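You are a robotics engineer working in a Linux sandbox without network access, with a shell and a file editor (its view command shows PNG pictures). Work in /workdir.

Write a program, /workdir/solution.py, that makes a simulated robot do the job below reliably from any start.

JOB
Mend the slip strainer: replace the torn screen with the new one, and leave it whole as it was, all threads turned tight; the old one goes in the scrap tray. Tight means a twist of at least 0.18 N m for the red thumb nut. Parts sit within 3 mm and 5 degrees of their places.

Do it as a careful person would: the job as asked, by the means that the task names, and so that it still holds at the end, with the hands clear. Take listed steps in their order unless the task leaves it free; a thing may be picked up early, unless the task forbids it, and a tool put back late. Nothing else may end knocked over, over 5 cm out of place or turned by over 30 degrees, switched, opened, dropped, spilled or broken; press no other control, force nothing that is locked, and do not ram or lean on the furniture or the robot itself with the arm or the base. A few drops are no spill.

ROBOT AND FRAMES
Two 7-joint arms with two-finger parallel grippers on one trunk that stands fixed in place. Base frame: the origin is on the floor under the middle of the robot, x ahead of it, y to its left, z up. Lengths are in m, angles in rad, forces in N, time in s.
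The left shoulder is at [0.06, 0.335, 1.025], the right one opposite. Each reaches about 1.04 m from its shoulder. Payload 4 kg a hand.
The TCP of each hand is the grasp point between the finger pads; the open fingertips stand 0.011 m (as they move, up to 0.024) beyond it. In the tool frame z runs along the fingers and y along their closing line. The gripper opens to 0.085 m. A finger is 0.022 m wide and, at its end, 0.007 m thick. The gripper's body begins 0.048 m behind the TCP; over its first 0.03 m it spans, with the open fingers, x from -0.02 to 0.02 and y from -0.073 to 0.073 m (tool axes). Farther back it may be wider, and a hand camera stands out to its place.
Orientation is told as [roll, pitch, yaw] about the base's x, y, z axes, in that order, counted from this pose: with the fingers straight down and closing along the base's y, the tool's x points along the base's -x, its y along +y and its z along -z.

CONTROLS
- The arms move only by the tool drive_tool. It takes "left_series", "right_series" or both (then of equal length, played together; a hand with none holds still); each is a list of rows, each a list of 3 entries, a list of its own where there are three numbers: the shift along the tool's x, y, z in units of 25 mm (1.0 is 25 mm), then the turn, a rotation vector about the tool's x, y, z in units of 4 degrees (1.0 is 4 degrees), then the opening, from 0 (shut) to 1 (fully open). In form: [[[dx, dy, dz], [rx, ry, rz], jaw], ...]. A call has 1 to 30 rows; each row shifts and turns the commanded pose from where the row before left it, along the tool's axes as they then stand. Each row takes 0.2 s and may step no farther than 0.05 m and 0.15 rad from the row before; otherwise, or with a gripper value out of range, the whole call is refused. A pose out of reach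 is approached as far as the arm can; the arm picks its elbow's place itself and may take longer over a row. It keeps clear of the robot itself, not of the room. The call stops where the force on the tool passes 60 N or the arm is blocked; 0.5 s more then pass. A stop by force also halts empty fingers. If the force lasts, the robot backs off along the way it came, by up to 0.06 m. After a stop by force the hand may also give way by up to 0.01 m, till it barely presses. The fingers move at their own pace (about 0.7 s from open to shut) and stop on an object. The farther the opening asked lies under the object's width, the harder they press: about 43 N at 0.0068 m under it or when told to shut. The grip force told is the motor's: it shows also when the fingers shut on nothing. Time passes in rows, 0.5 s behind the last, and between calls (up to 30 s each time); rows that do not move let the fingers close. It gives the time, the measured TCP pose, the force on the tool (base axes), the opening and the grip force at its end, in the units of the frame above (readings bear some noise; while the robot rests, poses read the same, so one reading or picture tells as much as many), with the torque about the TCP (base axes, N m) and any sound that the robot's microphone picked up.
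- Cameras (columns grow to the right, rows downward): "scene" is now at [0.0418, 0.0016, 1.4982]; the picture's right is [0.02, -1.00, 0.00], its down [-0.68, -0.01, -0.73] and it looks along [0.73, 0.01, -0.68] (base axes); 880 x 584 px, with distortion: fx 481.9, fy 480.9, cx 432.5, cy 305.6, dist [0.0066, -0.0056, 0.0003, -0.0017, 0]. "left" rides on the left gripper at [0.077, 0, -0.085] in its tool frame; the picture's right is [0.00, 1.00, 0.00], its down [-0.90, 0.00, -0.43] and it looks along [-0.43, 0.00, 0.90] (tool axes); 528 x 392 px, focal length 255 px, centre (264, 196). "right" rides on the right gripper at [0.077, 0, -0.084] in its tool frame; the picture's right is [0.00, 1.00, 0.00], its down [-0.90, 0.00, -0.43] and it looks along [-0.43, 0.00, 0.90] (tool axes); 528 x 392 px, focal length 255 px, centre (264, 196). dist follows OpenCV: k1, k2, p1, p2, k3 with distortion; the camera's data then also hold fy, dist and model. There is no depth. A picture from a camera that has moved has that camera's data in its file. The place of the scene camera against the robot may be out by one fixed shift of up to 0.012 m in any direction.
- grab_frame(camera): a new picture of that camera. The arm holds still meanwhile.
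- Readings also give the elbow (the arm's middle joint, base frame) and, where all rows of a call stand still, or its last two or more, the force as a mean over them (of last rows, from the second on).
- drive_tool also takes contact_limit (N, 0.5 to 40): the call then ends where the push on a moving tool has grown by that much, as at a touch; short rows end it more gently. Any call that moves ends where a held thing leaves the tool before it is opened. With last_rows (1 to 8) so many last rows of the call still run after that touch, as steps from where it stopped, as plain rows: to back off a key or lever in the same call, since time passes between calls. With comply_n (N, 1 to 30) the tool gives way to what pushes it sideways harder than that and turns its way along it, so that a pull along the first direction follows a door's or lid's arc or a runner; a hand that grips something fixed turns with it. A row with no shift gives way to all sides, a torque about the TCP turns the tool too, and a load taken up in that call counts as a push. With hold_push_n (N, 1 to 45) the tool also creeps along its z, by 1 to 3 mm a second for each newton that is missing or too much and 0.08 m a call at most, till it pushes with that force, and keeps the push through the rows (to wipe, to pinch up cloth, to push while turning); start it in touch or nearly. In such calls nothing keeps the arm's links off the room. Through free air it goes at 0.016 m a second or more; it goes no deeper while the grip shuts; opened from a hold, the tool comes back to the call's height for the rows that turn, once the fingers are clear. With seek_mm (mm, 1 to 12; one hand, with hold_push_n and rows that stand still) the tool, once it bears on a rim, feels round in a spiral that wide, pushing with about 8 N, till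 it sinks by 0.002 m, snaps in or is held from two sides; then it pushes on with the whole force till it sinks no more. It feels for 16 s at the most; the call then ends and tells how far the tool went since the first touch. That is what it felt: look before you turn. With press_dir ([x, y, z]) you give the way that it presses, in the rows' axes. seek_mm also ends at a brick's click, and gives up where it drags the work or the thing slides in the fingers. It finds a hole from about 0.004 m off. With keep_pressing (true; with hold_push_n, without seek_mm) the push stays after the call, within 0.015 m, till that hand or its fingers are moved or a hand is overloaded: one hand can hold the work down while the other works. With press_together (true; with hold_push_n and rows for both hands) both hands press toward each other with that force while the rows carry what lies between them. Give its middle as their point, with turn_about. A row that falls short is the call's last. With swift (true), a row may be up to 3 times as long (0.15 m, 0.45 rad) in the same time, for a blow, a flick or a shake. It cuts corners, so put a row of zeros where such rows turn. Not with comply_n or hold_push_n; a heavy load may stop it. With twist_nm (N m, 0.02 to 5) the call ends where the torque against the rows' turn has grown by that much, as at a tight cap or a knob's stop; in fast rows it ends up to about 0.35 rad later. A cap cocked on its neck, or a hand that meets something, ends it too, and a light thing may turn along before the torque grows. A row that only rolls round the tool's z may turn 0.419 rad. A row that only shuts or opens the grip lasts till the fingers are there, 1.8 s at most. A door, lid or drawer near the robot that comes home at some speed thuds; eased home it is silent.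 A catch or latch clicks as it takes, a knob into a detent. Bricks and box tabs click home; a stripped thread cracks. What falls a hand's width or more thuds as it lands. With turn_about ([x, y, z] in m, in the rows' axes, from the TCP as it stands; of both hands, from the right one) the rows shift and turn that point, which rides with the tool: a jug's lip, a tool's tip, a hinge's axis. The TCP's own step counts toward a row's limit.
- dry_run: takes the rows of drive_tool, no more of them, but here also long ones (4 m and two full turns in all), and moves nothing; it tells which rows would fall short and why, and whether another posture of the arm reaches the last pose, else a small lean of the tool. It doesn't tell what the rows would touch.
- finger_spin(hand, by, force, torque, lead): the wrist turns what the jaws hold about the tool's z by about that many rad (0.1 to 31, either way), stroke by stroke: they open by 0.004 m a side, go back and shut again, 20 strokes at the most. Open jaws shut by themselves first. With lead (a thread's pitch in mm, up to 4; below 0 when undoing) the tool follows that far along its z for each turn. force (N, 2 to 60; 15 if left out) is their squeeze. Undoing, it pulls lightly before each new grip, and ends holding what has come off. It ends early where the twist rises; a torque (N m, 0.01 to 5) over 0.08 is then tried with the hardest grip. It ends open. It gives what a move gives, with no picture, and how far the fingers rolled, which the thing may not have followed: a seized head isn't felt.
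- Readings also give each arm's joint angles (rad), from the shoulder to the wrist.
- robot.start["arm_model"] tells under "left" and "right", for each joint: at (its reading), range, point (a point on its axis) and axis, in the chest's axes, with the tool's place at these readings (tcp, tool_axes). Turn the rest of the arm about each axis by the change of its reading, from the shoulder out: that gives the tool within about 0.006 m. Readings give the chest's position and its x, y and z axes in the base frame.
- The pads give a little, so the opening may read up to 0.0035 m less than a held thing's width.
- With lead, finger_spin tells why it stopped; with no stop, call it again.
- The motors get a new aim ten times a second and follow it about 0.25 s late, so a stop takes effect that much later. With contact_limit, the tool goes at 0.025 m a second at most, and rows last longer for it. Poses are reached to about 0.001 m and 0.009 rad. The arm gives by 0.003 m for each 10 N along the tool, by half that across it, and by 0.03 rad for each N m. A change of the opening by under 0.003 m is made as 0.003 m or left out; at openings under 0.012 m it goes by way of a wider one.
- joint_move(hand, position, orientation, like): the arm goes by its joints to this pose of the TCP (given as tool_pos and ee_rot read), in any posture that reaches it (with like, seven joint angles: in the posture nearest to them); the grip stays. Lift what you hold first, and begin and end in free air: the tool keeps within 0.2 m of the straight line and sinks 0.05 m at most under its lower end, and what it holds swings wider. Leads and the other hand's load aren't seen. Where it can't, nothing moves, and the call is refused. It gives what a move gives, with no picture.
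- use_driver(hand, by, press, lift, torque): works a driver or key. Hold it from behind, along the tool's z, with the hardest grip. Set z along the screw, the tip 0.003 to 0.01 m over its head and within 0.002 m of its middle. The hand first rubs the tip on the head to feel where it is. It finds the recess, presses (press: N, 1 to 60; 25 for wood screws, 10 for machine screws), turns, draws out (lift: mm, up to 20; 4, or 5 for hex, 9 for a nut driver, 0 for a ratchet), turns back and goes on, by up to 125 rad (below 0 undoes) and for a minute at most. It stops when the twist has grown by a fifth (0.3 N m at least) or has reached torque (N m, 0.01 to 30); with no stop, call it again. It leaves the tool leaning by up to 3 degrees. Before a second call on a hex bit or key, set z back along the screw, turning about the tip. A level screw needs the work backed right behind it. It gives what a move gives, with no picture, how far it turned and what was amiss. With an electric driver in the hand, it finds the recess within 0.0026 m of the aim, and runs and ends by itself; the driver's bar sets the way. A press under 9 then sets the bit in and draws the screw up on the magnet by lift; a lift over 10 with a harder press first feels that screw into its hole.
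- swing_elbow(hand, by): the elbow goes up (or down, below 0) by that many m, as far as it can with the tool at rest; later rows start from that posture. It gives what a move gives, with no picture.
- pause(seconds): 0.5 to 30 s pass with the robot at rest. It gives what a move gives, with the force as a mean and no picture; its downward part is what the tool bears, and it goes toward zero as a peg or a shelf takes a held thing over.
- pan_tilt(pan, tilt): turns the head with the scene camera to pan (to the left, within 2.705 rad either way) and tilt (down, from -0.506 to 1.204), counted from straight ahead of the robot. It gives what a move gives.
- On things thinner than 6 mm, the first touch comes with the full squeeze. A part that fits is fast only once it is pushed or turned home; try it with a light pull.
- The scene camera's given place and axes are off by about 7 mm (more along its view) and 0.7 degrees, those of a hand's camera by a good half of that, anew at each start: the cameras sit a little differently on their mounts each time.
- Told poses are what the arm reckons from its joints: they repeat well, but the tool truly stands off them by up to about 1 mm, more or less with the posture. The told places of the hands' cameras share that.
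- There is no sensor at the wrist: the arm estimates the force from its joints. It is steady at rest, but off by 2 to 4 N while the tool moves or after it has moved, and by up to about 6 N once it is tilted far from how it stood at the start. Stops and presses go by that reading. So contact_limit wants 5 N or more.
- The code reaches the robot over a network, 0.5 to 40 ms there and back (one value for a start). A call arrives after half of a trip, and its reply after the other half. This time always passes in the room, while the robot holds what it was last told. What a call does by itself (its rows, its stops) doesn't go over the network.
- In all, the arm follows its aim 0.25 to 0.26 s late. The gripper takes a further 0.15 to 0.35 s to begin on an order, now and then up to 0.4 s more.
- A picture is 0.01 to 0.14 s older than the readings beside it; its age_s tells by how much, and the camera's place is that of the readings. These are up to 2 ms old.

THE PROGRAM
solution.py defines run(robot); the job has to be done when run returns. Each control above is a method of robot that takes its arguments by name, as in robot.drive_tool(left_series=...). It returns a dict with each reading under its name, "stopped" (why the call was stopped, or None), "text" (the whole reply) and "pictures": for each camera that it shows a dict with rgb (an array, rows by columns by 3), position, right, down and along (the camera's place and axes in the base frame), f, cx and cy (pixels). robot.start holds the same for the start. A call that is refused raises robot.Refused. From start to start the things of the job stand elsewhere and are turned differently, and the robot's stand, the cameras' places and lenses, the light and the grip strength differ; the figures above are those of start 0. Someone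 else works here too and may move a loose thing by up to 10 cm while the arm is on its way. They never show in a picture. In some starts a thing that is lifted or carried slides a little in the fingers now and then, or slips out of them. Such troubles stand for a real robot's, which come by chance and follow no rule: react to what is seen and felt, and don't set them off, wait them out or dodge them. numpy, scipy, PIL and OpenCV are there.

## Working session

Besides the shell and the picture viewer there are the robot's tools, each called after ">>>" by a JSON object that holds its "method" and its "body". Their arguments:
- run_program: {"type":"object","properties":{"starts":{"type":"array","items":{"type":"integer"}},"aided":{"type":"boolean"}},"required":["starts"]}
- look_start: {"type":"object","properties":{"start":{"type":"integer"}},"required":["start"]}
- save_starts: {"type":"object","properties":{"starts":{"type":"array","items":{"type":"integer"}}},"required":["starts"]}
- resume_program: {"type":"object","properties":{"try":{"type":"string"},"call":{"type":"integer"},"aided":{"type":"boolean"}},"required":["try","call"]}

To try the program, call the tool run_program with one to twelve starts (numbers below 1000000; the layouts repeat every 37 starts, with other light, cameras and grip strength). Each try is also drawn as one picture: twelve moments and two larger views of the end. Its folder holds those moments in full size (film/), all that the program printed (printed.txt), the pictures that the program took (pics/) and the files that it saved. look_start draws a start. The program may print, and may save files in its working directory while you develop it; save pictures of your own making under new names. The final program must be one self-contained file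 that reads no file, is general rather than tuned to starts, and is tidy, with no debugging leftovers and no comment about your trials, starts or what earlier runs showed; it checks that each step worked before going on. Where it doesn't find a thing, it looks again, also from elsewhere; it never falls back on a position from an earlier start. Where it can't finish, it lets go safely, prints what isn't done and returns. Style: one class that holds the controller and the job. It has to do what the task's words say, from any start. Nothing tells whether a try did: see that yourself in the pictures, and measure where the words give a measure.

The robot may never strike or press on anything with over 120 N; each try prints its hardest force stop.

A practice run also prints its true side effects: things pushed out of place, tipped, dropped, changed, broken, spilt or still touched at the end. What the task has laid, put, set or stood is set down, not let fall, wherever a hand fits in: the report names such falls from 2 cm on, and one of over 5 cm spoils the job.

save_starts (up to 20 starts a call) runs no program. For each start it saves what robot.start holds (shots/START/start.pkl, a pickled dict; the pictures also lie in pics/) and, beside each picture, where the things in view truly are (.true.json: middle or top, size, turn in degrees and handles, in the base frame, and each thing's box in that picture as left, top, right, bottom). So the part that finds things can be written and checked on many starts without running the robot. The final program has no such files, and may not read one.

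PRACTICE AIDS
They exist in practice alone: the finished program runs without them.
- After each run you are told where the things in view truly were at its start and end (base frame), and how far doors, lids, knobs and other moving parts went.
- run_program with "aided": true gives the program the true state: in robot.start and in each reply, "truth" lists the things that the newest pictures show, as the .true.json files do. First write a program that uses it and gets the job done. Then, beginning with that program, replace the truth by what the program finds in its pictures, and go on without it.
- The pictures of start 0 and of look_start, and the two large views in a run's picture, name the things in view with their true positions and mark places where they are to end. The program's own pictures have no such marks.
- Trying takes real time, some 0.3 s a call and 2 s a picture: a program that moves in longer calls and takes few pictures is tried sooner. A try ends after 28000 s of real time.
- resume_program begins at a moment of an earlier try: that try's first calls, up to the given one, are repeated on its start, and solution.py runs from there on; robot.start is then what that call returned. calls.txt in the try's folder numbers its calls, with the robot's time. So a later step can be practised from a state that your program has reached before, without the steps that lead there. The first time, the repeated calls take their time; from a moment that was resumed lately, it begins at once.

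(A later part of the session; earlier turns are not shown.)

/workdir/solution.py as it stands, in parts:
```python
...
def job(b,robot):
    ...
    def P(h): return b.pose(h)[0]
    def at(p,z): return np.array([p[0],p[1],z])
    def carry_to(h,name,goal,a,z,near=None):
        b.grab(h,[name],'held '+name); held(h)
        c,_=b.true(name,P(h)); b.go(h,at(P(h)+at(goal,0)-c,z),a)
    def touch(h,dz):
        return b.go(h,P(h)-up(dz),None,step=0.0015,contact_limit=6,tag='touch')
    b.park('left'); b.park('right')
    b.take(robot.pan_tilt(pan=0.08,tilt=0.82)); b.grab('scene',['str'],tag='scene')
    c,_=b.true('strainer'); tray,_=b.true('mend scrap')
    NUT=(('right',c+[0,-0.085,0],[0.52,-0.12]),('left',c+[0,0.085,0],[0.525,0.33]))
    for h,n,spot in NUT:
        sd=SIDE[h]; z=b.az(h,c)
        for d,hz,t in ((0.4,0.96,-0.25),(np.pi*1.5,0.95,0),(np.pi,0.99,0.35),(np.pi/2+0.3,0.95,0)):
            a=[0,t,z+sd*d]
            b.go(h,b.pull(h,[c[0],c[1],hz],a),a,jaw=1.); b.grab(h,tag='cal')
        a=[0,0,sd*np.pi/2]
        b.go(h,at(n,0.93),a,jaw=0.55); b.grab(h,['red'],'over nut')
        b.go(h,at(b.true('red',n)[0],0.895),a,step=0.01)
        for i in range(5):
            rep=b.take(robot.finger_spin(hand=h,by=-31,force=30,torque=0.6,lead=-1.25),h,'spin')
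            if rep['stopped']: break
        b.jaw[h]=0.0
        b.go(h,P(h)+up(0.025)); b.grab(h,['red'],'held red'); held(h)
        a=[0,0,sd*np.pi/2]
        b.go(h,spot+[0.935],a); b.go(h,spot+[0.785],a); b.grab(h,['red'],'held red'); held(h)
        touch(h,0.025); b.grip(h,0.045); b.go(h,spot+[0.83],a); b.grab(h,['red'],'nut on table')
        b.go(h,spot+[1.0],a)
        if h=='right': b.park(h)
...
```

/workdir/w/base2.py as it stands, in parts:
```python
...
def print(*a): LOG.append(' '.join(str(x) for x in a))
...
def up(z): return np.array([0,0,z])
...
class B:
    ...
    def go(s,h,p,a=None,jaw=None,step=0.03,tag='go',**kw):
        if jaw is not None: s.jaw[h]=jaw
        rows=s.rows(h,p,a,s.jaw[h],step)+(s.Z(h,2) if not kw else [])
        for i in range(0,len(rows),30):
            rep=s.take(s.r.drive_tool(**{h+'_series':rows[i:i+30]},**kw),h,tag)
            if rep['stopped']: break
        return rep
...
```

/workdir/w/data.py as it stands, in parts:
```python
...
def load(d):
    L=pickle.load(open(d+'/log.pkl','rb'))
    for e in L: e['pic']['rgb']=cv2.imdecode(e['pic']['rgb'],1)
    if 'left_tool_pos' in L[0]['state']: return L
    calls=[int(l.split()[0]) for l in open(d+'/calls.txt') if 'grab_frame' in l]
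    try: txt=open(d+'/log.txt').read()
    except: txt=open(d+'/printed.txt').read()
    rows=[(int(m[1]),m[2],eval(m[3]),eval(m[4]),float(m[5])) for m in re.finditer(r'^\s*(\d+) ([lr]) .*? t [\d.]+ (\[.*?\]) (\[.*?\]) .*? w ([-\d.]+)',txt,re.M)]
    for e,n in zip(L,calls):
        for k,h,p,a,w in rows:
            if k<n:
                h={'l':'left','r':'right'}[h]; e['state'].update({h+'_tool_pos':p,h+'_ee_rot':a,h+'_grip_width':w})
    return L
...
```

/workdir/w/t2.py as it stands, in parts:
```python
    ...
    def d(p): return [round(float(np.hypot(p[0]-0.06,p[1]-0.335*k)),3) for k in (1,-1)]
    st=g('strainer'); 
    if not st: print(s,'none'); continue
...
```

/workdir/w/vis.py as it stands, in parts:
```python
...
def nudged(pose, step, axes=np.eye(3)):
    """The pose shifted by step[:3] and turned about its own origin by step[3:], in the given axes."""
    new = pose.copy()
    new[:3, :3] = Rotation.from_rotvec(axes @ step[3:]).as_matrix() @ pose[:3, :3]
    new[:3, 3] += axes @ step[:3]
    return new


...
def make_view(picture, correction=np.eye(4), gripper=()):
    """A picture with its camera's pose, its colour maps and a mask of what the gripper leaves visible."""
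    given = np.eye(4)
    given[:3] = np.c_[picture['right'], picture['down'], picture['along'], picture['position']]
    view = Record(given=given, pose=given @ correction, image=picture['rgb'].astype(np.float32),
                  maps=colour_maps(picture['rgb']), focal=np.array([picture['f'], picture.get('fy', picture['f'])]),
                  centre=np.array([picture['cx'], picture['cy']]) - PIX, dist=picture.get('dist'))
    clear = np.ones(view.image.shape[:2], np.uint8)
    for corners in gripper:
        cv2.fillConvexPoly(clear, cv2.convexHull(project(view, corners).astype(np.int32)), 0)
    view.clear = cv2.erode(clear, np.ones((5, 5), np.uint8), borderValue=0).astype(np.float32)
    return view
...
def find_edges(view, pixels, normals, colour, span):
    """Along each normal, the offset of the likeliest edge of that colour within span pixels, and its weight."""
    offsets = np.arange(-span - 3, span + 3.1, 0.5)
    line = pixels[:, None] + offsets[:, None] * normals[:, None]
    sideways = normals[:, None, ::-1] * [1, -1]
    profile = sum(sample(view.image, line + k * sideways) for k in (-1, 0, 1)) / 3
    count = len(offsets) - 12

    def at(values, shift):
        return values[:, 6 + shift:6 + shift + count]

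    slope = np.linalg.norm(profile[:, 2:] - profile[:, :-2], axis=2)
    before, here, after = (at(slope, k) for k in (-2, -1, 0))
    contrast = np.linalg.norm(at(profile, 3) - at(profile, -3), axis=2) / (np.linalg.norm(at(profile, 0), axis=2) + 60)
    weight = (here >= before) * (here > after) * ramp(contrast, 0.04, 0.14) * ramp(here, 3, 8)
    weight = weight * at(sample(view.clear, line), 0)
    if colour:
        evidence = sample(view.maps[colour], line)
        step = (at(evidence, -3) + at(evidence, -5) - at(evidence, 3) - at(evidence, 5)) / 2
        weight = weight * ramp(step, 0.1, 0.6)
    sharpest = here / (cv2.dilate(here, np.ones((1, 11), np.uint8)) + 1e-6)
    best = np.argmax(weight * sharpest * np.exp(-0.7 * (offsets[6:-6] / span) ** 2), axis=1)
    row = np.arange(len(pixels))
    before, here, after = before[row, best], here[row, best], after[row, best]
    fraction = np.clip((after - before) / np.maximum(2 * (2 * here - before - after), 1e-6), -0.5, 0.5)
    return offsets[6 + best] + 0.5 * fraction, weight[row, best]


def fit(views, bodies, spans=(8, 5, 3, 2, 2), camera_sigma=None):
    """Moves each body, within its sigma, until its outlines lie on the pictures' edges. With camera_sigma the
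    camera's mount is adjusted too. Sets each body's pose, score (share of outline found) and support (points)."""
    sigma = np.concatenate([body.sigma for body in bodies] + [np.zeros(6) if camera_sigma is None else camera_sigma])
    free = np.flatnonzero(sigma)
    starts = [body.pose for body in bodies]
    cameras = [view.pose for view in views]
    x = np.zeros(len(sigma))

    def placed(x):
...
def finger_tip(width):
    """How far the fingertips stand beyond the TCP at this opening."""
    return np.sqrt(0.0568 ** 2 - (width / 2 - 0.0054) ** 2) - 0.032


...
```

```bash
cd /workdir && cat > w/main.py <<'E'
"""Mends the slip strainer: thumb nuts and brush bridge off, torn screen into the scrap tray, new screen in,
bridge and nuts back on. Parts are found by fitting their outlines to the camera pictures; every grasp is
planned against the arms' reach and a height map of the table, and every step is checked by eye or by feel."""
from types import SimpleNamespace as Record

import cv2
import numpy as np
from scipy.spatial.transform import Rotation

# The robot
SIDES = {'left': 1, 'right': -1}
FINGERS_DOWN = np.diag([-1.0, 1.0, -1.0, 1.0])
FULL_OPENING = 0.085
WRIST_TO_TCP = 0.3095
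EASY_REACH, FULL_REACH = 0.70, 0.731
MOUNT_SIGMA = {'left': [0.003, 0.003, 0.008, 0.007, 0.007, 0.007], 'right': [0.003, 0.003, 0.008, 0.007, 0.007, 0.007],
               'scene': [0.009, 0.009, 0.014, 0.013, 0.013, 0.013]}

# The table and its map
TABLE = 0.74
TABLE_CHROMA = np.array([-0.24, -0.17])
CELL = 0.005
CELLS = np.stack(np.meshgrid(np.arange(0.3, 1.15, CELL), np.arange(-0.65, 0.75, CELL), indexing='ij'), -1)
LOWEST_STRANGER, TALLEST_STRANGER = 0.06, 0.28

# The strainer; heights count from the table
STUD_SPAN = 0.085
SCREEN_SEAT, BRIDGE_SEAT, NUT_SEAT, NUT_LEAD_IN = 0.087, 0.128, 0.136, 0.007
THREAD_PITCH_MM = 1.25
TIGHTENING_TORQUE = 0.4

UP = np.array([0.0, 0.0, 1.0])
HOPELESS = 30.0


# Geometry

def frame(place=(0, 0, 0), yaw=0.0, pitch=0.0, roll=0.0):
    pose = np.eye(4)
    pose[:3, :3] = Rotation.from_euler('xyz', [roll, pitch, yaw]).as_matrix()
    pose[:3, 3] = place
    return pose


def apply(pose, points):
    return np.asarray(points) @ pose[:3, :3].T + pose[:3, 3]


def shifted(pose, shift):
    new = pose.copy()
    new[:3, 3] += shift
    return new


def nudged(pose, step, axes=np.eye(3)):
    """The pose shifted by step[:3] and turned about its own origin by step[3:], in the given axes."""
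    new = shifted(pose, axes @ step[:3])
    new[:3, :3] = Rotation.from_rotvec(axes @ step[3:]).as_matrix() @ pose[:3, :3]
    return new


def distance(first, second):
    return np.linalg.norm(first[:3, 3] - second[:3, 3])


def turn(first, second):
    return np.arccos(np.clip((np.trace(first[:3, :3].T @ second[:3, :3]) - 1) / 2, -1, 1))


def lean(pose):
    return np.arccos(np.clip(pose[2, 2], -1, 1))


def heading(pose):
    return np.arctan2(pose[1, 0], pose[0, 0])


def wrap(angle):
    return (angle + np.pi) % (2 * np.pi) - np.pi


def ramp(value, zero, one):
    return np.clip((value - zero) / (one - zero), 0, 1)


def steps(limit, step):
    return np.arange(-round(limit / step), round(limit / step) + 1) * step


def circle(radius, z, sides=48, x=0.0, phase=0.0):
    angle = np.arange(sides) * 2 * np.pi / sides + phase
    return np.c_[x + radius * np.cos(angle), radius * np.sin(angle), np.full(sides, z)]


def rectangle(length, width, corner, z):
    arc = circle(corner, z, 24, phase=np.pi / 24)
    return arc + np.sign(arc) * [length / 2 - corner, width / 2 - corner, 0]


def prism(outline, bottom):
    return np.vstack([outline, outline * [1, 1, 0] + bottom * UP])


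def block(*sections):
    """The corners of a solid between two level rectangles, each given as (x from, x to, y from, y to, z)."""
    return np.array([(x, y, z) for x0, x1, y0, y1, z in sections for x in (x0, x1) for y in (y0, y1)])


# The arm and the gripper

def shoulder(hand):
    return np.array([0.06, 0.335 * SIDES[hand], 1.025])


def azimuth(hand, place):
    return np.arctan2(*(np.asarray(place) - shoulder(hand))[1::-1])


def hand_pose(place, yaw, pitch=0.0, roll=0.0):
    return frame(place, yaw, pitch, roll) @ FINGERS_DOWN


def wrist_offset(hand, tool):
    return tool[:3, 3] - WRIST_TO_TCP * tool[:3, 2] - shoulder(hand)


def middle_yaw(hand, place):
    """The hand's yaw over that place with the last joint in the middle of its range."""
    return azimuth(hand, place) + SIDES[hand] * (np.pi - 0.3)


def hand_angles(tool, near_yaw):
    """Yaw, pitch and roll of a hand pose, the yaw within half a turn of near_yaw."""
    roll, pitch, yaw = Rotation.from_matrix((tool @ FINGERS_DOWN)[:3, :3]).as_euler('xyz')
    return np.array([near_yaw + wrap(yaw - near_yaw), pitch, roll])


def within_reach(hand, tool, reach=FULL_REACH):
    """The pose, drawn level toward the shoulder as far as the arm needs."""
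    offset = wrist_offset(hand, tool)
    allowed = np.sqrt(max(reach ** 2 - offset[2] ** 2, 0.01))
    return shifted(tool, offset * [1, 1, 0] * min(allowed / np.linalg.norm(offset[:2]) - 1, 0))


def finger_tip(width):
    """How far the fingertips stand beyond the TCP at this opening."""
    return np.sqrt(0.0568 ** 2 - (width / 2 - 0.0054) ** 2) - 0.0325


def finger_solids(width):
    """The fingers, their links and the palm at this opening, in the tool frame."""
    half, tip = width / 2, finger_tip(width)
    finger = [block((-0.011, 0.011, half, half + 0.008, tip), (-0.011, 0.011, half, half + 0.008, tip - 0.038)),
              block((-0.011, 0.011, half + 0.004, half + 0.013, tip - 0.018),
                    (-0.014, 0.014, half + 0.002, half + 0.027, tip - 0.047)),
              block((-0.02, 0.02, half + 0.001, half + 0.013, tip - 0.045), (-0.02, 0.02, 0.007, 0.02, -0.085)),
              block((-0.014, 0.014, half + 0.012, half + 0.03, tip - 0.044), (-0.014, 0.014, 0.045, 0.073, -0.092))]
    palm = block((-0.038, 0.038, -0.045, 0.045, -0.08), (-0.038, 0.038, -0.045, 0.045, -0.085))
    return finger + [solid * [1, -1, 1] for solid in finger] + [palm]


def gripper_points(width):
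    """Points throughout the gripper, its camera and the wrist, in the tool frame."""
    camera = block((0.05, 0.105, -0.025, 0.025, -0.072), (0.04, 0.115, -0.025, 0.025, -0.125))
    wrist = block((-0.045, 0.045, -0.045, 0.045, -0.13), (-0.045, 0.075, -0.05, 0.05, -0.22))
    mix = np.array([[1, 0], [2 / 3, 1 / 3], [1 / 3, 2 / 3], [0, 1]])
    return np.vstack([np.kron(mix, np.kron(mix, mix)) @ solid for solid in finger_solids(width) + [camera, wrist]])


# The parts. A part's features are outlines to look for: the silhouette of a 'solid' or what shows through a
# 'hole', with the colour on its inner side (None for any edge). Its grasps are tool poses in its own frame.

def feature(kind, colour, *loops):
    return Record(kind=kind, colour=colour, loops=loops)


def make_part(name, features, solids, foot=0.0, symmetry=np.pi, **handling):
    return Record(name=name, features=features, solids=solids, foot=foot, symmetry=symmetry, pose=None, seat=None,
                  hand=None, **handling)


def pinch(point, yaw, pitch, depth):
    """The grasp whose pads, leaning by pitch, reach that deep below the point."""
    tool = hand_pose(point, yaw, pitch)
    along = (depth - 0.011 * abs(np.sin(pitch))) / np.cos(pitch)
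    return shifted(tool, (along - 0.0235) * tool[:3, 2])


def make_stand():
    plate = rectangle(0.2088, 0.1291, 0.0129, 0.0067)
    posts = [prism(circle(0.008, 0.142, 8, x), 0) for x in (-STUD_SPAN, STUD_SPAN)]
    return make_part('strainer stand', [feature('solid', 'teal', prism(plate, 0))],
                     [prism(plate, 0), prism(circle(0.0575, 0.075, 16), 0)] + posts)


def make_tray():
    rim = rectangle(0.168, 0.168, 0.0092, 0.0274)
    wall = block((0.08, 0.084, -0.084, 0.084, 0), (0.08, 0.084, -0.084, 0.084, 0.028))
    return make_part('scrap tray', [feature('solid', 'red', rim, rectangle(0.16, 0.16, 0.0092, 0))],
                     [prism(rim * [1, 1, 0.15], 0)] + [apply(frame(yaw=k * np.pi / 2), wall) for k in range(4)],
                     symmetry=np.pi / 2)


def make_screen(name, colour):
    outer, inner = circle(0.0575, 0.02), circle(0.0533, 0.02)
    features = [feature('solid', colour, prism(outer, -0.0113), circle(0.0512, -0.02)),
                feature('hole', colour, inner, circle(0.0488, -0.016)),
                feature('solid', None, outer), feature('solid', 'darker', inner)]
    grasps = [frame(yaw=angle) @ pinch([0.0554, 0, 0.02], yaw, pitch, 0.024) for angle in np.arange(24) * np.pi / 12
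              for yaw in (-np.pi / 2, np.pi / 2) for pitch in (0.0, 0.3, 0.45, 0.6, 0.8)]
    return make_part(name, features, [prism(circle(0.0575, 0.02, 24), -0.02)], foot=0.02, symmetry=0.0, grasps=grasps,
                     width=(0.002, 0.009), opening=0.022, lift=0.09, hover=0.038, entry=0.018)


def make_bridge():
    bar = rectangle(0.198, 0.0268, 0.0084, 0)
    knob = np.vstack([prism(circle(0.0124, 0.0226, 24), 0.009), circle(0.0104, 0.0246, 24)])
    brush = block((-0.005, 0.005, -0.044, 0.044, -0.056), (-0.005, 0.005, -0.044, 0.044, -0.04))
    features = [feature('solid', 'grey', prism(bar, -0.002)), feature('solid', 'black', knob)]
    features += [feature('hole', 'grey', circle(0.0053, 0, 16, x), circle(0.0053, -0.002, 16, x))
                 for x in (-STUD_SPAN, STUD_SPAN)]
    grasps = [pinch([0, 0, -0.003], yaw, pitch, 0.021) for yaw in (0, np.pi) for pitch in (0.0, 0.25, 0.45, 0.6)]
    return make_part('brush bridge', features, [prism(bar, -0.006), knob, brush, brush[:, [1, 0, 2]]], foot=0.056,
                     grasps=grasps, width=(0.022, 0.034), opening=0.047, lift=0.085, hover=0.06, entry=0.034)


def make_nut(name):
    top = circle(0.0148, 0.008, 8)
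    features = [feature('solid', 'red', prism(top, -0.0026)), feature('solid', None, top),
                feature('solid', 'darker', circle(0.00415, 0.008, 8))]
    grasps = [pinch([0, 0, 0.002], yaw, pitch, 0.008) for yaw in np.arange(8) * np.pi / 4 for pitch in (0.0, 0.3, 0.55)]
    return make_part(name, features, [prism(top, -0.008)], foot=0.008, symmetry=np.pi / 4, grasps=grasps,
                     width=(0.022, 0.034), opening=0.045, lift=0.02, hover=0.03, entry=0.013)


def assembly(stand, parts):
    """The stand with these parts on their seats, as one thing to look for."""
    features = stand.features + [feature(item.kind, item.colour, *[apply(part.seat, loop) for loop in item.loops])
                                 for part in parts for item in part.features[:1]]
    return make_part('strainer', features, stand.solids)


# Pictures

def colour_maps(rgb):
    """For each material, how much each pixel looks like it. The table serves as the white balance."""
    image = cv2.GaussianBlur(rgb.astype(np.float32), (0, 0), 0.7)
    log = np.log(image + 8)
    chroma = np.dstack([log[..., 0] - log[..., 1], log[..., 2] - log[..., 1]])
    light = image.max(axis=2)
    cast, level = np.array([0.0, -0.03]), 160.0
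    for radius in (0.16, 0.1, 0.06):
        table = (np.linalg.norm(chroma - TABLE_CHROMA - cast, axis=2) < radius) & (light > 70)
        if table.sum() > 2000:
            cast, level = np.median(chroma[table], axis=0) - TABLE_CHROMA, float(np.median(light[table]))
    a, b = np.moveaxis(chroma - cast.astype(np.float32), 2, 0)
    hue, strength, lit = np.degrees(np.arctan2(b, a)), np.hypot(a, b), ramp(light, 15, 30)
    vivid = ramp(strength - 0.2 * ramp(light / level, 0.9, 0.45), 0.33, 0.45)

    def near(middle, spread):
        return ramp(np.abs((hue - middle + 180) % 360 - 180), spread + 8, spread) * lit

    return {'red': near(-14, 20) * ramp(strength, 0.3, 0.6),
            'green': near(-150, 13) * vivid,
            'yellow': near(-84, 12) * ramp(strength, 0.25, 0.55),
            'teal': near(176, 14) * ramp(strength, 0.12, 0.25),
            'grey': ramp(np.maximum(strength * 0.7, -a - 0.7 * b - 0.03), 0.22, 0.12),
            'black': ramp(light, 70, 40),
            'darker': -1.5 * np.log(image.sum(axis=2) + 20),
            'table': near(-140, 18) * ramp(-a, 0.12, 0.18) * (1 - vivid)}


def make_view(picture, mount, fingers=()):
    """A picture with its camera's pose, its colour maps and a mask of what the fingers leave clear."""
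    given = np.eye(4)
    given[:3] = np.c_[picture['right'], picture['down'], picture['along'], picture['position']]
    view = Record(pose=given @ mount, image=picture['rgb'].astype(np.float32), maps=colour_maps(picture['rgb']),
                  focal=np.array([picture['f'], picture.get('fy', picture['f'])]), dist=picture.get('dist'),
                  centre=np.array([picture['cx'], picture['cy']]) - 0.5)
    clear = np.ones(view.image.shape[:2], np.uint8)
    for corners in fingers:
        cv2.fillConvexPoly(clear, cv2.convexHull(project(view, corners).astype(np.int32)), 0)
    view.clear = cv2.erode(clear, np.ones((5, 5), np.uint8), borderValue=0).astype(np.float32)
    return view


def project(view, points, camera=None):
    camera = view.pose if camera is None else camera
    local = (points - camera[:3, 3]) @ camera[:3, :3]
    plane = np.clip(local[..., :2] / np.maximum(local[..., 2:], 0.005), -8, 8)
    if view.dist is not None:
        k1, k2, p1, p2 = view.dist[:4]
        x, y = np.moveaxis(np.clip(plane, -1.3, 1.3), -1, 0)
        r2 = x * x + y * y
        plane = plane + np.stack([x * r2 * (k1 + k2 * r2) + 2 * p1 * x * y + p2 * (r2 + 2 * x * x),
                                  y * r2 * (k1 + k2 * r2) + 2 * p2 * x * y + p1 * (r2 + 2 * y * y)], -1)
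    return plane * view.focal + view.centre


def sample(layer, pixels):
    grid = pixels.astype(np.float32).reshape(len(pixels), -1, 2)
    return cv2.remap(layer, grid, None, cv2.INTER_LINEAR).reshape(pixels.shape[:-1] + layer.shape[2:])


def silhouette(view, pose, corners):
    """Points along the silhouette of a convex solid, in its own frame, and their outward normals in the picture."""
    pixels = project(view, apply(pose, corners))
    first = cv2.convexHull(pixels.astype(np.float32), returnPoints=False).ravel()
    second = np.roll(first, -1)
    sides = pixels[second] - pixels[first]
    lengths = np.linalg.norm(sides, axis=1) + 1e-9
    ends = np.cumsum(lengths)
    count = int(np.clip(ends[-1] / 2, 16, 300))
    along = (np.arange(count) + 0.5) * ends[-1] / count
    side = np.searchsorted(ends, along)
    rest = ((ends[side] - along) / lengths[side])[:, None]
    points = corners[first[side]] * rest + corners[second[side]] * (1 - rest)
    return points, sides[side][:, ::-1] * [1, -1] / lengths[side, None]


def outline(view, pose, item):
    """Points along a feature's outline and their normals, which point away from the material."""
    if item.kind == 'solid':
        return silhouette(view, pose, np.vstack(item.loops))
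    points, normals = [], []
    for loop, other in (item.loops, item.loops[::-1]):
        rim, outward = silhouette(view, pose, loop)
        window = project(view, apply(pose, other)).astype(np.float32)
        shows = [cv2.pointPolygonTest(window, tuple(pixel), False) > 0 for pixel in project(view, apply(pose, rim))]
        points.append(rim[shows])
        normals.append(-outward[shows])
    return np.vstack(points), np.vstack(normals)


def find_edges(view, pixels, normals, colour, span):
    """Along each normal, the offset of the likeliest edge of that colour within span pixels, and its weight."""
    offsets = np.arange(-span - 3, span + 3.1, 0.5)
    line = pixels[:, None] + offsets[:, None] * normals[:, None]
    sideways = normals[:, None, ::-1] * [1, -1]
    profile = sum(sample(view.image, line + k * sideways) for k in (-1, 0, 1)) / 3

    def at(values, shift):
        return values[:, 6 + shift:len(offsets) - 6 + shift]

    slope = np.linalg.norm(profile[:, 2:] - profile[:, :-2], axis=2)
    before, here, after = (at(slope, k) for k in (-2, -1, 0))
    contrast = np.linalg.norm(at(profile, 3) - at(profile, -3), axis=2) / (np.linalg.norm(at(profile, 0), axis=2) + 60)
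    weight = (here >= before) * (here > after) * ramp(contrast, 0.04, 0.14) * ramp(here, 3, 8)
    weight = weight * at(sample(view.clear, line), 0)
    if colour:
        evidence = sample(view.maps[colour], line)
        weight = weight * ramp(at(evidence, -3) + at(evidence, -5) - at(evidence, 3) - at(evidence, 5), 0.2, 1.2)
    sharpest = here / (cv2.dilate(here, np.ones((1, 11), np.uint8)) + 1e-6)
    row = np.arange(len(pixels))
    best = np.argmax(weight * sharpest * np.exp(-0.7 * (offsets[6:-6] / span) ** 2), axis=1)
    before, here, after = before[row, best], here[row, best], after[row, best]
    fraction = np.clip((after - before) / np.maximum(2 * (2 * here - before - after), 1e-6), -0.5, 0.5)
    return offsets[6 + best] + 0.5 * fraction, weight[row, best]


def guess(part, pose, sigma, axes=np.eye(3)):
    """A pose to be refined; sigma bounds its three shifts and three turns in the given axes."""
    return Record(part=part, pose=pose, sigma=np.array(sigma, float), axes=axes)


def match_edges(views, guesses, poses, span):
    """Pairs the outline points that each view shows with edges in its picture."""
    matches = []
    for v, view in enumerate(views):
        for g, (item, pose) in enumerate(zip(guesses, poses)):
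            for line in item.part.features:
                points, normals = outline(view, pose, line)
                if len(points) and (line.colour or span <= 4):
                    pixels = project(view, apply(pose, points))
                    shows = sample(view.clear, pixels) > 0.9
                    if shows.any():
                        points, normals, pixels = points[shows], normals[shows], pixels[shows]
                        offset, weight = find_edges(view, pixels, normals, line.colour, span)
                        matches.append(Record(view=v, guess=g, points=points, normals=normals, weight=weight,
                                              edge=pixels + offset[:, None] * normals))
    return matches


def fit(views, guesses, spans=(8, 5, 3, 2, 2), mount_sigma=(0,) * 6):
    """Moves the guesses, and with mount_sigma the camera on its mount, until the outlines lie on the pictures'
    edges. Rates each guess and returns the camera's correction."""
    sigma = np.concatenate([item.sigma for item in guesses] + [mount_sigma])
    free = np.flatnonzero(sigma)
    starts, cameras = [item.pose for item in guesses], [view.pose for view in views]
    x = np.zeros(len(sigma))

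    def placed(values):
        moves = values.reshape(-1, 6)
        correction = nudged(np.eye(4), moves[-1])
        return ([nudged(start, move, item.axes) for start, move, item in zip(starts, moves, guesses)],
                [camera @ correction for camera in cameras])

    def misses(values):
        poses, eyes = placed(values)
        return np.concatenate([((project(views[m.view], apply(poses[m.guess], m.points), eyes[m.view]) - m.edge)
                                * m.normals).sum(axis=1) for m in matches])

    for span in spans:
        matches = match_edges(views, guesses, placed(x)[0], span)
        if not matches:
            break
        weights = np.concatenate([m.weight for m in matches])
        base, miss = x.copy(), misses(x)
        jacobian = np.stack([(misses(x + 1e-5 * np.eye(len(x))[k]) - miss) / 1e-5 * sigma[k] for k in free], axis=1)
        for scale in np.geomspace(span, max(span / 6, 0.4), 8):
            left = miss + jacobian @ ((x - base)[free] / sigma[free])
            trust = 0.3 * weights / (1 + (left / scale) ** 2) ** 2 / max(scale, 1)
            normal = jacobian.T @ (jacobian * trust[:, None]) + np.eye(len(free))
            x[free] -= sigma[free] * np.linalg.solve(normal, jacobian.T @ (trust * left) + x[free] / sigma[free])
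        for view, eye in zip(views, placed(x)[1]):
            view.pose = eye
    for item, pose in zip(guesses, placed(x)[0]):
        item.pose = pose
        rate(views, item)
    return nudged(np.eye(4), x[-6:])


def rate(views, item):
    """Sets how well the pictures bear a guess out. Hidden stretches of outline count neither for nor against it."""
    found = denied = total = 0.0
    for view in views:
        for line in item.part.features:
            points, normals = outline(view, item.pose, line)
            if not len(points):
                continue
            pixels = project(view, apply(item.pose, points))
            offset, weight = find_edges(view, pixels, normals, line.colour, 2)
            hit = weight * (np.abs(offset) < 1.3)
            found, total = found + hit.sum(), total + len(points)
            if line.colour not in (None, 'darker'):
                against = np.maximum(sample(view.maps['table'], pixels - 2.5 * normals),
                                     0.5 * sample(view.maps[line.colour], pixels + 2.5 * normals))
                denied += ((1 - hit) * against * sample(view.clear, pixels)).sum()
    item.seen, item.agreement = found / max(total, 1), found / (found + denied + 1)
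    item.merit = item.seen * item.agreement ** 2
    item.good = found > 14 and item.seen > 0.14 and item.agreement > 0.7


def scan(view, part, poses, shifts, step, count=4):
    """The few best of all these poses, each moved by each shift, by the colours on either side of their outlines."""
    peaks = []
    for pose in poses:
        score = np.zeros(len(shifts))
        lines = [line for line in part.features if line.colour not in (None, 'darker')]
        outlines = [outline(view, pose, line) for line in lines]
        thin = max(sum(len(points) for points, _ in outlines) // 70, 1)
        for line, (points, normals) in zip(lines, outlines):
            if len(points):
                points, across = apply(pose, points[::thin]), step * normals[::thin] @ view.pose[:3, :2].T
                for block_start in range(0, len(shifts), 5000):
                    batch = slice(block_start, block_start + 5000)
                    inner, outer = (project(view, shifts[batch, None] + points + k * across) for k in (-1, 1))
                    contrast = sample(view.maps[line.colour], inner) - sample(view.maps[line.colour], outer)
                    score[batch] += (contrast * sample(view.clear, inner) * sample(view.clear, outer)).sum(axis=1)
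        score *= thin / max(sum(len(points) for points, _ in outlines), 1)
        for _ in range(count):
            best = np.argmax(score)
            peaks.append((score[best], shifted(pose, shifts[best])))
            score[np.linalg.norm(shifts - shifts[best], axis=1) < 0.02] = -1
    chosen = []
    for score, pose in sorted(peaks, key=lambda peak: -peak[0]):
        if score > 0.08 and len(chosen) < count and all(distance(pose, other) > 0.015 or turn(pose, other) > 0.2
                                                        for other in chosen):
            chosen.append(pose)
    return chosen


def best_fit(views, guesses, spans):
    """The best borne out of these rival guesses, or None."""
    for item in guesses:
        fit(views, [item], spans)
    return max((item for item in guesses if item.good), key=lambda item: item.merit, default=None)


def cell_of(points):
    index = np.round((points[..., :2] - CELLS[0, 0]) / CELL).astype(int)
    return tuple(np.moveaxis(np.clip(index, 0, np.array(CELLS.shape[:2]) - 1), -1, 0))


def footprint(corners):
    mask = np.zeros(CELLS.shape[:2], np.uint8)
    cv2.fillConvexPoly(mask, cv2.convexHull(np.stack(cell_of(corners)[::-1], axis=1).astype(np.int32)), 1)
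    return mask


def widened(layer, radius):
    size = 2 * round(radius / CELL) + 1
    return cv2.dilate(layer, cv2.getStructuringElement(cv2.MORPH_ELLIPSE, (size, size)))


class StrainerRepair:
    """The controller and the job. InterruptedError ends one attempt at a step, RuntimeError the whole job."""

    def __init__(self, robot):
        self.robot = robot
        self.state = dict(robot.start)
        self.opening = {hand: FULL_OPENING for hand in SIDES}
        self.mounts = {camera: np.eye(4) for camera in MOUNT_SIGMA}
        self.hand = None
        self.load, self.hold = None, None
        self.bare = np.zeros(CELLS.shape[:2], np.uint8)
        self.ceiling = np.full(CELLS.shape[:2], TALLEST_STRANGER, np.float32)
        self.stand, self.tray, self.bridge = make_stand(), make_tray(), make_bridge()
        self.torn, self.new = make_screen('torn screen', 'yellow'), make_screen('new screen', 'green')
        self.nuts = [make_nut('first thumb nut'), make_nut('second thumb nut')]
        self.parts = [self.stand, self.tray, self.bridge, self.torn, self.new] + self.nuts
        self.torn.seat = self.new.seat = frame(SCREEN_SEAT * UP)
        self.bridge.seat = frame(BRIDGE_SEAT * UP)
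        for nut, x in zip(self.nuts, (-STUD_SPAN, STUD_SPAN)):
            nut.seat = frame([x, 0, NUT_SEAT])
        self.mounted = [self.torn, self.bridge] + self.nuts

    # The job

    def run(self):
        first, second = self.nuts
        job = [('find the parts', self.survey),
               ('take off the first thumb nut', lambda: self.take_off(first)),
               ('take off the second thumb nut', lambda: self.take_off(second)),
               ('lift off the brush bridge', lambda: self.transfer(self.bridge, 'table')),
               ('put the torn screen in the scrap tray', lambda: self.transfer(self.torn, 'tray')),
               ('fit the new screen', lambda: self.transfer(self.new, 'seat')),
               ('put the brush bridge back', lambda: self.transfer(self.bridge, 'seat')),
               ('tighten the second thumb nut', lambda: self.put_on(second)),
               ('tighten the first thumb nut', lambda: self.put_on(first)),
               ('check the result', self.inspect)]
        try:
            while job:
                job[0][1]()
                job.pop(0)
            print('The strainer is mended and the torn screen lies in the scrap tray.')
        except (RuntimeError, InterruptedError, self.robot.Refused) as trouble:
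            print(f'Stopped: {trouble}. Not done: {"; ".join(name for name, _ in job)}.')
        self.withdraw()

    def survey(self):
        """Finds the parts, calibrates the three cameras on the strainer and maps the table."""
        for hand in SIDES:
            self.use(hand)
        self.park()
        strainer = assembly(self.stand, self.mounted)
        for pan, tilt in ((0.08, 0.82), (-0.3, 0.82), (0.45, 0.82), (0.08, 0.6)):
            self.call('pan_tilt', pan=pan, tilt=tilt)
            overview = self.look('scene')
            if found := self.search([overview], strainer, frame([0.68, 0.05, TABLE]), (0.24, 0.45)):
                break
        else:
            raise RuntimeError('the strainer is nowhere to be seen')
        self.move_stand(found.pose)
        views = [view for hand in SIDES for view in self.calibrate(hand, strainer)]
        self.align(overview)
        for view in views + [overview]:
            self.chart(view)
        for part in (self.tray, self.new):
            found = self.search([overview], part, frame([0.7, 0, TABLE + part.foot]), (0.26, 0.55))
            if found:
                part.pose = found.pose
            else:
                self.find(part)
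        for nut in self.nuts:
            nut.hand = min(SIDES, key=lambda hand: np.linalg.norm(nut.pose[:3, 3] - shoulder(hand)))

    def take_off(self, nut):
        """Spins a thumb nut off its stud and sets it on the table."""
        self.use(nut.hand)
        self.travel(shifted(self.spinning_pose(nut), 0.03 * UP), nut.opening)
        for _ in range(8):
            self.straddle(nut)
            stop = self.spin(-1, force=30, torque=0.6)[0]
            if 'come off' in stop:
                break
        else:
            raise RuntimeError(f'the {nut.name} does not come off')
        self.grip(0.0)
        self.mounted.remove(nut)
        self.load, self.hold = nut, np.linalg.inv(self.tool()) @ self.spinning_pose(nut)
        self.hold = hand_pose([0, 0, 0], 0) @ frame(-0.019 * UP)
        self.transfer(nut, 'table')

    def put_on(self, nut):
        """Sets a thumb nut on its stud and spins it down until it is tight."""
        for _ in range(3):
            self.transfer(nut, 'seat')
            for _ in range(8):
                self.straddle(nut)
                stop = self.spin(1, force=25, torque=TIGHTENING_TORQUE)[0]
                if 'torque asked' in stop and self.is_tight(nut):
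                    return
                if stop:
                    break
            self.take_off(nut)
        raise RuntimeError(f'the {nut.name} does not run down its thread')

    def is_tight(self, nut):
        """Whether the nut is down on the bridge and a fresh grip meets the tightening torque at once."""
        self.straddle(nut)
        if nut.pose[2, 3] > TABLE + NUT_SEAT + 0.002:
            return False
        for _ in range(3):
            stop, rolled = self.spin(1, force=25, torque=TIGHTENING_TORQUE)
            if 'torque asked' in stop and rolled < 1.0:
                return True
        return False

    def inspect(self):
        """Looks the finished strainer and the tray over."""
        self.look_at(self.stand)
        for part, destination in ((self.new, 'seat'), (self.bridge, 'seat'), (self.torn, 'tray')):
            if not self.has_arrived(part, destination):
                raise RuntimeError(f'the {part.name} is not in its place')

    def withdraw(self):
        """Sets down whatever is still held and takes the hand away."""
        for action in (lambda: self.load and self.place(self.load, 'table'), self.park):
            try:
                action()
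            except (RuntimeError, InterruptedError, self.robot.Refused) as trouble:
                print(f'While withdrawing: {trouble}.')

    # Threads

    def spinning_pose(self, nut):
        """The hand upright over the nut's stud, its fingertips just short of the nut's underside."""
        place = apply(self.stand.pose, nut.seat[:3, 3])
        place[2] = np.clip(nut.pose[2, 3], place[2], place[2] + 0.01) + 0.018
        return hand_pose(place, middle_yaw(self.hand, place))

    def straddle(self, nut):
        """Centres the open fingers on a nut that is on its stud."""
        self.opening[self.hand] = nut.opening
        tool = self.tool()
        self.move(shifted(self.spinning_pose(nut), [0, 0, max(tool[2, 3] - self.spinning_pose(nut)[2, 3], 0)]), unwind=True)
        for _ in range(2):
            view = self.look()
            self.track_stand([view])
            seat = self.stand.pose @ nut.seat
            rivals = [guess(nut, seat @ frame(z * UP, yaw), [0.0007, 0.0007, 0.004, 0, 0, 0.3])
                      for z in (0.001, 0.006) for yaw in steps(np.pi / 12, np.pi / 12)]
            found = best_fit([view], rivals, (6, 4, 3, 2))
            if not found:
                raise RuntimeError(f'the {nut.name} is not on its stud')
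            nut.pose = found.pose
            goal = self.spinning_pose(nut)
            goal[:2, 3] = (goal[:2, 3] + nut.pose[:2, 3]) / 2
            far = distance(goal, self.tool()) > 0.01
            self.move(shifted(goal, (self.tool()[2, 3] - goal[2, 3]) * UP), exact=True)
            self.lower(goal)
            if not far:
                break

    def spin(self, sense, force, torque):
        """One run of strokes on a nut; returns why it stopped and how far the fingers rolled."""
        reply = self.call('finger_spin', hand=self.hand, by=31 * sense, force=force, torque=torque,
                          lead=THREAD_PITCH_MM * sense)
        self.opening[self.hand] = self.width()
        rolled = reply['text'].partition('fingers rolled:')[2].split()
        return reply['stopped'] or '', abs(float(rolled[0])) if rolled else 0.0

    # Picking and placing

    def transfer(self, part, destination):
        """Brings a part to its 'seat', the 'tray' or the 'table', starting afresh when something goes wrong."""
        for _ in range(7):
            try:
                goal = destination
                if self.load is not part:
                    goal = self.pick(part, destination)
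                goal = self.place(part, goal)
                if goal == destination and self.has_arrived(part, destination):
                    if destination == 'seat':
                        self.mounted.append(part)
                    return
            except InterruptedError as trouble:
                print(f'Trying again: {trouble}.')
                if self.load is None:
                    self.find(part)
        raise RuntimeError(f'the {part.name} could not be brought to the {destination}')

    def has_arrived(self, part, destination):
        if destination == 'table':
            return True
        if destination == 'tray':
            return np.abs(apply(np.linalg.inv(self.tray.pose), part.pose[:3, 3])).max() < 0.035
        seat = self.seat(part)
        askew = abs(wrap(2 * (heading(part.pose) - heading(seat)))) / 2 if part is self.bridge else 0
        slack = 0.1 if part in self.nuts else 0.04
        return distance(part.pose, seat) < 0.003 and lean(part.pose) < slack and askew < 0.04

    def pick(self, part, destination):
        """Grasps a part so that it can go on to its destination, else to the table. Returns which of the two."""
        for _ in range(5):
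            cost, hand, grasp = self.plan(part, destination)
            if cost >= HOPELESS and destination != 'table':
                destination = 'table'
                cost, hand, grasp = self.plan(part, destination)
            if cost >= HOPELESS:
                raise RuntimeError(f'no hand can take the {part.name} where it lies')
            self.use(hand)
            if self.close_in(part, grasp):
                break
        else:
            raise InterruptedError(f'the {part.name} does not stay where it was seen')
        self.grip(0.0)
        if not part.width[0] < self.width() < part.width[1]:
            self.grip(part.opening)
            self.move(shifted(self.tool(), part.hover * UP), pace=0.01)
            raise InterruptedError(f'the fingers missed the {part.name}')
        if part in self.mounted:
            self.mounted.remove(part)
        self.load, self.hold = part, np.linalg.inv(self.tool()) @ part.pose
        return destination

    def close_in(self, part, grasp):
        """Comes down to the grasp in stages, looking at each. False if the part turns out to lie elsewhere."""
        planned = part.pose
        self.travel(within_reach(self.hand, shifted(part.pose @ grasp, (part.hover + 0.06) * UP)), part.opening)
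        for height in (part.hover, part.hover, 0.0, None):
            before = part.pose
            if not self.track(part, self.look()):
                raise InterruptedError(f'the {part.name} is not where it was')
            if distance(part.pose, planned) > 0.02 or turn(part.pose, planned) > 0.45:
                return False
            if height is None:
                return distance(part.pose, before) < 0.004
            if height:
                self.move(shifted(part.pose @ grasp, height * UP), pace=0.015, exact=True)
            else:
                self.move(shifted(part.pose @ grasp, part.hover * UP), exact=True)
                self.lower(part.pose @ grasp)

    def place(self, part, destination):
        """Carries the held part to its destination, or to the table if it can't go there as it is held,
        sets it down by touch and looks where it has ended up. Returns where it went."""
        self.move(shifted(self.tool(), min(part.entry + 0.005, part.lift) * UP), pace=0.006)
        self.watch_load()
        for attempt in range(4):
            cost, goal = self.choose_goal(part, destination, self.hand, np.linalg.inv(self.hold))
            if destination != 'table' and (cost >= HOPELESS or attempt == 3):
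                destination = 'table'
                cost, goal = self.choose_goal(part, destination, self.hand, np.linalg.inv(self.hold))
            if self.set_down(part, destination, goal):
                break
        part.pose = self.tool() @ self.hold
        self.load = None
        self.grip(part.opening)
        self.move(shifted(self.tool(), part.hover * UP), pace=0.01)
        view = self.look()
        if destination == 'seat':
            self.track_stand([view])
        if not self.track(part, view):
            raise InterruptedError(f'the {part.name} is not where it was set down')
        return destination

    def set_down(self, part, destination, goal):
        """Lowers the held part onto the goal. False, with the part lifted again, if it doesn't get there."""
        base = {'seat': self.stand, 'tray': self.tray, 'table': Record(pose=np.eye(4))}[destination]
        relative = np.linalg.inv(base.pose) @ goal
        entry = part.entry if destination == 'seat' else 0.012

        def aim(height):
            return shifted(base.pose @ relative, height * UP) @ np.linalg.inv(self.hold)

        self.travel(within_reach(self.hand, aim(part.lift if destination == 'seat' else 0.05)))
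        views = []
        for _ in range(4):
            before = aim(entry)
            views.append(self.watch_load())
            if destination == 'seat':
                self.track_stand(views)
            elif destination == 'tray':
                self.track(self.tray, views[-1])
            if distance(before, aim(entry)) > 0.02 or turn(before, aim(entry)) > 0.15:
                return False
            if distance(self.tool(), aim(entry)) < (0.001 if destination == 'seat' else 0.004):
                break
            self.move(shifted(aim(entry), max(self.tool()[2, 3] - aim(entry)[2, 3], 0) * UP), pace=0.01)
            self.lower(aim(entry), strict=False)
        self.move(aim(entry), exact=True)
        self.move(aim(-0.008), pace=0.0015, contact_limit=6)
        self.watch_load()
        for felt_for in (False, True):
            if (self.tool() @ self.hold)[2, 3] < goal[2, 3] + (0.0028 if destination == 'seat' else 0.01):
                return True
            if destination == 'seat' and not felt_for:
                self.drive([self.rest()] * 3, hold_push_n=8, seek_mm=3, press_dir=(-self.tool()[2, :3]).tolist())
                self.watch_load()
        self.move(shifted(self.tool(), entry * UP), pace=0.006)
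        self.watch_load()
        return False

    # Planning

    def seat(self, part):
        """Where the part is let go on the stand; a nut then still has its thread to run down."""
        return shifted(self.stand.pose @ part.seat, NUT_LEAD_IN * UP * (part in self.nuts))

    def goals(self, part, destination):
        """The poses in which the part may be set down, each with a cost."""
        if destination == 'table':
            return self.free_spots(part)
        if part is self.bridge:
            return [(0.0, self.seat(part)), (6.0, self.seat(part) @ frame(yaw=np.pi))]
        middle = self.seat(part) if destination == 'seat' else shifted(self.tray.pose, (0.004 + part.foot) * UP)
        return [(0.0, middle @ frame(yaw=angle)) for angle in np.arange(24) * np.pi / 12]

    def free_spots(self, part):
        """Bare places on the table with room around them, near the part's seat and out of the later steps' way."""
        blocked = ~self.bare_table()
        for other in self.parts:
            if other is not part and other.pose is not None:
                blocked |= widened(footprint(apply(other.pose, np.vstack(other.solids))), 0.005) > 0
        room = cv2.distanceTransform((~blocked).astype(np.uint8), cv2.DIST_L2, 5) * CELL
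        places = CELLS[::2, ::2][room[::2, ::2] > 0.015]
        home = self.seat(part)[:2, 3]
        reach = np.min([np.linalg.norm(places - shoulder(hand)[:2], axis=1) for hand in SIDES
                        if part.hand in (None, hand)], axis=0)
        base = 8 * np.linalg.norm(places - home, axis=1) + 25 * np.maximum(reach - 0.64, 0)
        if part is not self.new and self.new not in self.mounted:
            base += 30 * np.maximum(0.15 - np.linalg.norm(places - self.new.pose[:2, 3], axis=1), 0)
        spots = []
        for yaw in np.arange(24) * np.pi / 12:
            edge = apply(frame(yaw=yaw), self.body_points(part))[:, :2]
            gap = room[cell_of(places[:, None] + edge)].min(axis=1)
            cost = base + 60 * np.maximum(0.05 - gap, 0) + 1500 * np.maximum(0.018 - gap, 0)
            for _ in range(min(8, len(places))):
                best = np.argmin(cost)
                spots.append((cost[best], frame([*places[best], TABLE + part.foot], yaw)))
                cost[np.linalg.norm(places - places[best], axis=1) < 0.04] = np.inf
        return sorted(spots, key=lambda spot: spot[0])

    def plan(self, part, destination):
        """The cheapest hand and grasp for taking the part from where it lies to the destination."""
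        goals, terrain, points = self.goals(part, destination), self.terrain(part), gripper_points(part.opening)
        starts = sorted(((self.strain(hand, part.pose @ grasp, part.lift, terrain, points) + 0.5 * (hand != self.hand),
                          hand, grasp) for hand in SIDES for grasp in part.grasps), key=lambda start: start[0])
        best = (HOPELESS, None, None)
        for cost, hand, grasp in starts:
            if destination == 'seat' and part.hand not in (None, hand):
                continue
            for extra, goal in goals:
                if cost + extra < best[0]:
                    total = cost + extra + self.strain(hand, goal @ grasp, part.lift, terrain, points)
                    best = min(best, (total, hand, grasp), key=lambda plan: plan[0])
        return best

    def choose_goal(self, part, destination, hand, grasp):
        terrain, points = self.terrain(part), gripper_points(part.opening)
        return min(((extra + self.strain(hand, goal @ grasp, part.lift, terrain, points)
                     + 0.1 * turn(goal @ grasp, self.tool()), goal) for extra, goal in self.goals(part, destination)),
                   key=lambda choice: choice[0])

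    def strain(self, hand, tool, lift, terrain, points):
        """What speaks against a hand pose: reach, wrist travel, lean and nearness to other things."""
        offset = wrist_offset(hand, tool)
        stretch = max(np.linalg.norm(offset), np.linalg.norm(offset + lift * UP))
        wind = abs(wrap(heading(tool @ FINGERS_DOWN) - middle_yaw(hand, tool[:3, 3])))
        tilt = lean(tool @ FINGERS_DOWN)
        if stretch > FULL_REACH or wind > 2.5 or tilt > 1.15:
            return HOPELESS
        placed = apply(tool, points)
        cells = cell_of(placed)
        close, near = (np.maximum(layer[cells] - placed[:, 2], 0).max() for layer in terrain)
        return (100 * max(stretch - EASY_REACH, 0) + 0.3 * wind ** 2 + 3 * tilt ** 2 + 2 * tilt
                + min(1000 * close, 12 + 100 * close) + min(60 * near, 2))

    @staticmethod
    def body_points(part):
        corners = np.vstack([solid[::max(len(solid) // 16, 1)] for solid in part.solids])
        return np.vstack([corners * [k, k, 1] for k in (1, 0.75, 0.5, 0.25)])

    # The map of the table

    def chart(self, view):
        """Enters what a view shows of bare table, and how high things can be where it shows none."""
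        table = cv2.medianBlur(view.maps['table'], 5) * view.clear
        table = cv2.erode(table, np.ones((3, 3), np.uint8))
        for height in np.arange(0, TALLEST_STRANGER, 0.01):
            free = sample(table, project(view, np.dstack([CELLS, np.full(self.bare.shape, TABLE + height)]))) > 0.5
            self.ceiling[free] = np.minimum(self.ceiling[free], height)
        self.bare = (self.ceiling == 0).astype(np.uint8)

    def bare_table(self):
        return cv2.morphologyEx(self.bare, cv2.MORPH_CLOSE, np.ones((3, 3), np.uint8)) > 0

    def terrain(self, without):
        """The height of everything but one part over each cell, with a narrow and with a wide margin."""
        bare = self.bare_table()
        solid = cv2.morphologyEx(bare.astype(np.uint8), cv2.MORPH_OPEN, np.ones((7, 7), np.uint8))
        top = footprint(CELLS[solid > 0])
        strange = (cv2.erode(top, np.ones((5, 5), np.uint8)) > 0) & ~bare
        known = np.full(bare.shape, TABLE, np.float32)
        for part in self.parts:
            for corners in part.solids if part.pose is not None else ():
                corners = apply(part.pose, corners)
                mask = footprint(corners)
                strange &= widened(mask, 0.015) == 0
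                if part is not without:
                    known = np.maximum(known, mask * np.float32(corners[:, 2].max()))
        strange = cv2.morphologyEx(strange.astype(np.uint8), cv2.MORPH_OPEN, np.ones((2, 2), np.uint8))
        heights = np.maximum(known, TABLE + strange * np.maximum(self.ceiling, LOWEST_STRANGER))
        return widened(heights, 0.005), widened(heights, 0.02)

    # Seeing

    def look(self, camera=None):
        camera = camera or self.hand
        picture = self.call('grab_frame', camera=camera)['pictures'][camera]
        fingers = [apply(self.tool(), solid) for solid in finger_solids(self.width())] if camera in SIDES else ()
        return make_view(picture, self.mounts[camera], fingers)

    def calibrate(self, hand, strainer):
        """Views the strainer from several sides and solves for its pose and the hand camera's mount together."""
        self.use(hand)
        views = []
        for wind, height, pitch in ((1.5, 0.22, 0.0), (-0.3, 0.25, 0.35), (-1.2, 0.21, 0.0), (-2.4, 0.22, -0.25)):
            place = self.stand.pose[:3, 3] + height * UP
            self.move(within_reach(hand, hand_pose(place, middle_yaw(hand, place) + SIDES[hand] * wind, pitch), 0.715),
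                      unwind=True)
            views.append(self.look())
        sightings = [found for view in views if (found := self.search([view], strainer, self.stand.pose, (0.14, 0.14)))]
        if not sightings:
            raise RuntimeError(f'the {hand} hand does not see the strainer')
        whole = guess(strainer, max(sightings, key=lambda found: found.merit).pose, [0.02, 0.02, 0, 0, 0, 0.1])
        self.mounts[hand] = fit(views, [whole], (16, 12, 8, 6, 4), MOUNT_SIGMA[hand])
        pieces = [guess(part, whole.pose @ (np.eye(4) if part is self.stand else part.seat), [0.002, 0.002, 0, 0, 0, 0.02])
                  for part in (self.stand, self.torn, self.bridge)]
        self.mounts[hand] = self.mounts[hand] @ fit(views, pieces, (5, 4, 3, 2, 2), MOUNT_SIGMA[hand])
        if not (pieces[0].good and pieces[1].good):
            raise RuntimeError(f'the views of the {hand} hand do not agree')
        self.move_stand(pieces[0].pose)
        return views

    def align(self, overview):
        """Corrects the scene camera so that it sees the strainer where the hands saw it."""
        strainer = assembly(self.stand, self.mounted)
        found = self.search([overview], strainer, self.stand.pose, (0.06, 0.06))
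        if found:
            before = overview.pose
            overview.pose = self.stand.pose @ np.linalg.inv(found.pose) @ overview.pose
            overview.pose[:3, :3] = before[:3, :3]
            overview.pose[:3, 3] = before[:3, 3] + self.stand.pose[:3, 3] - found.pose[:3, 3]
            fit([overview], [guess(strainer, self.stand.pose, [0] * 6)], (3, 2, 2), MOUNT_SIGMA['scene'])
            self.mounts['scene'] = np.linalg.inv(before) @ overview.pose

    def search(self, views, part, around, extent):
        """The best fit of the part, standing at the height of that pose within the extent around it, or None."""
        step = 0.003 if part in self.nuts else 0.004
        shifts = np.stack(np.meshgrid(steps(extent[0], step), steps(extent[1], step), [0.0]), -1).reshape(-1, 3)
        yaws = steps(part.symmetry / 2, np.pi / 12 if part in self.nuts else np.pi / 36)[:-1] if part.symmetry else [0]
        poses = scan(views[-1], part, [frame(around[:3, 3], heading(around) + yaw) for yaw in yaws], shifts, step)
        poses = [pose for pose in poses if not self.is_twin(part, pose)]
        return best_fit(views, [guess(part, pose, [0.01, 0.01, 0, 0, 0, 0.15]) for pose in poses], (10, 6, 4, 3, 2, 2))

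    def is_twin(self, part, pose):
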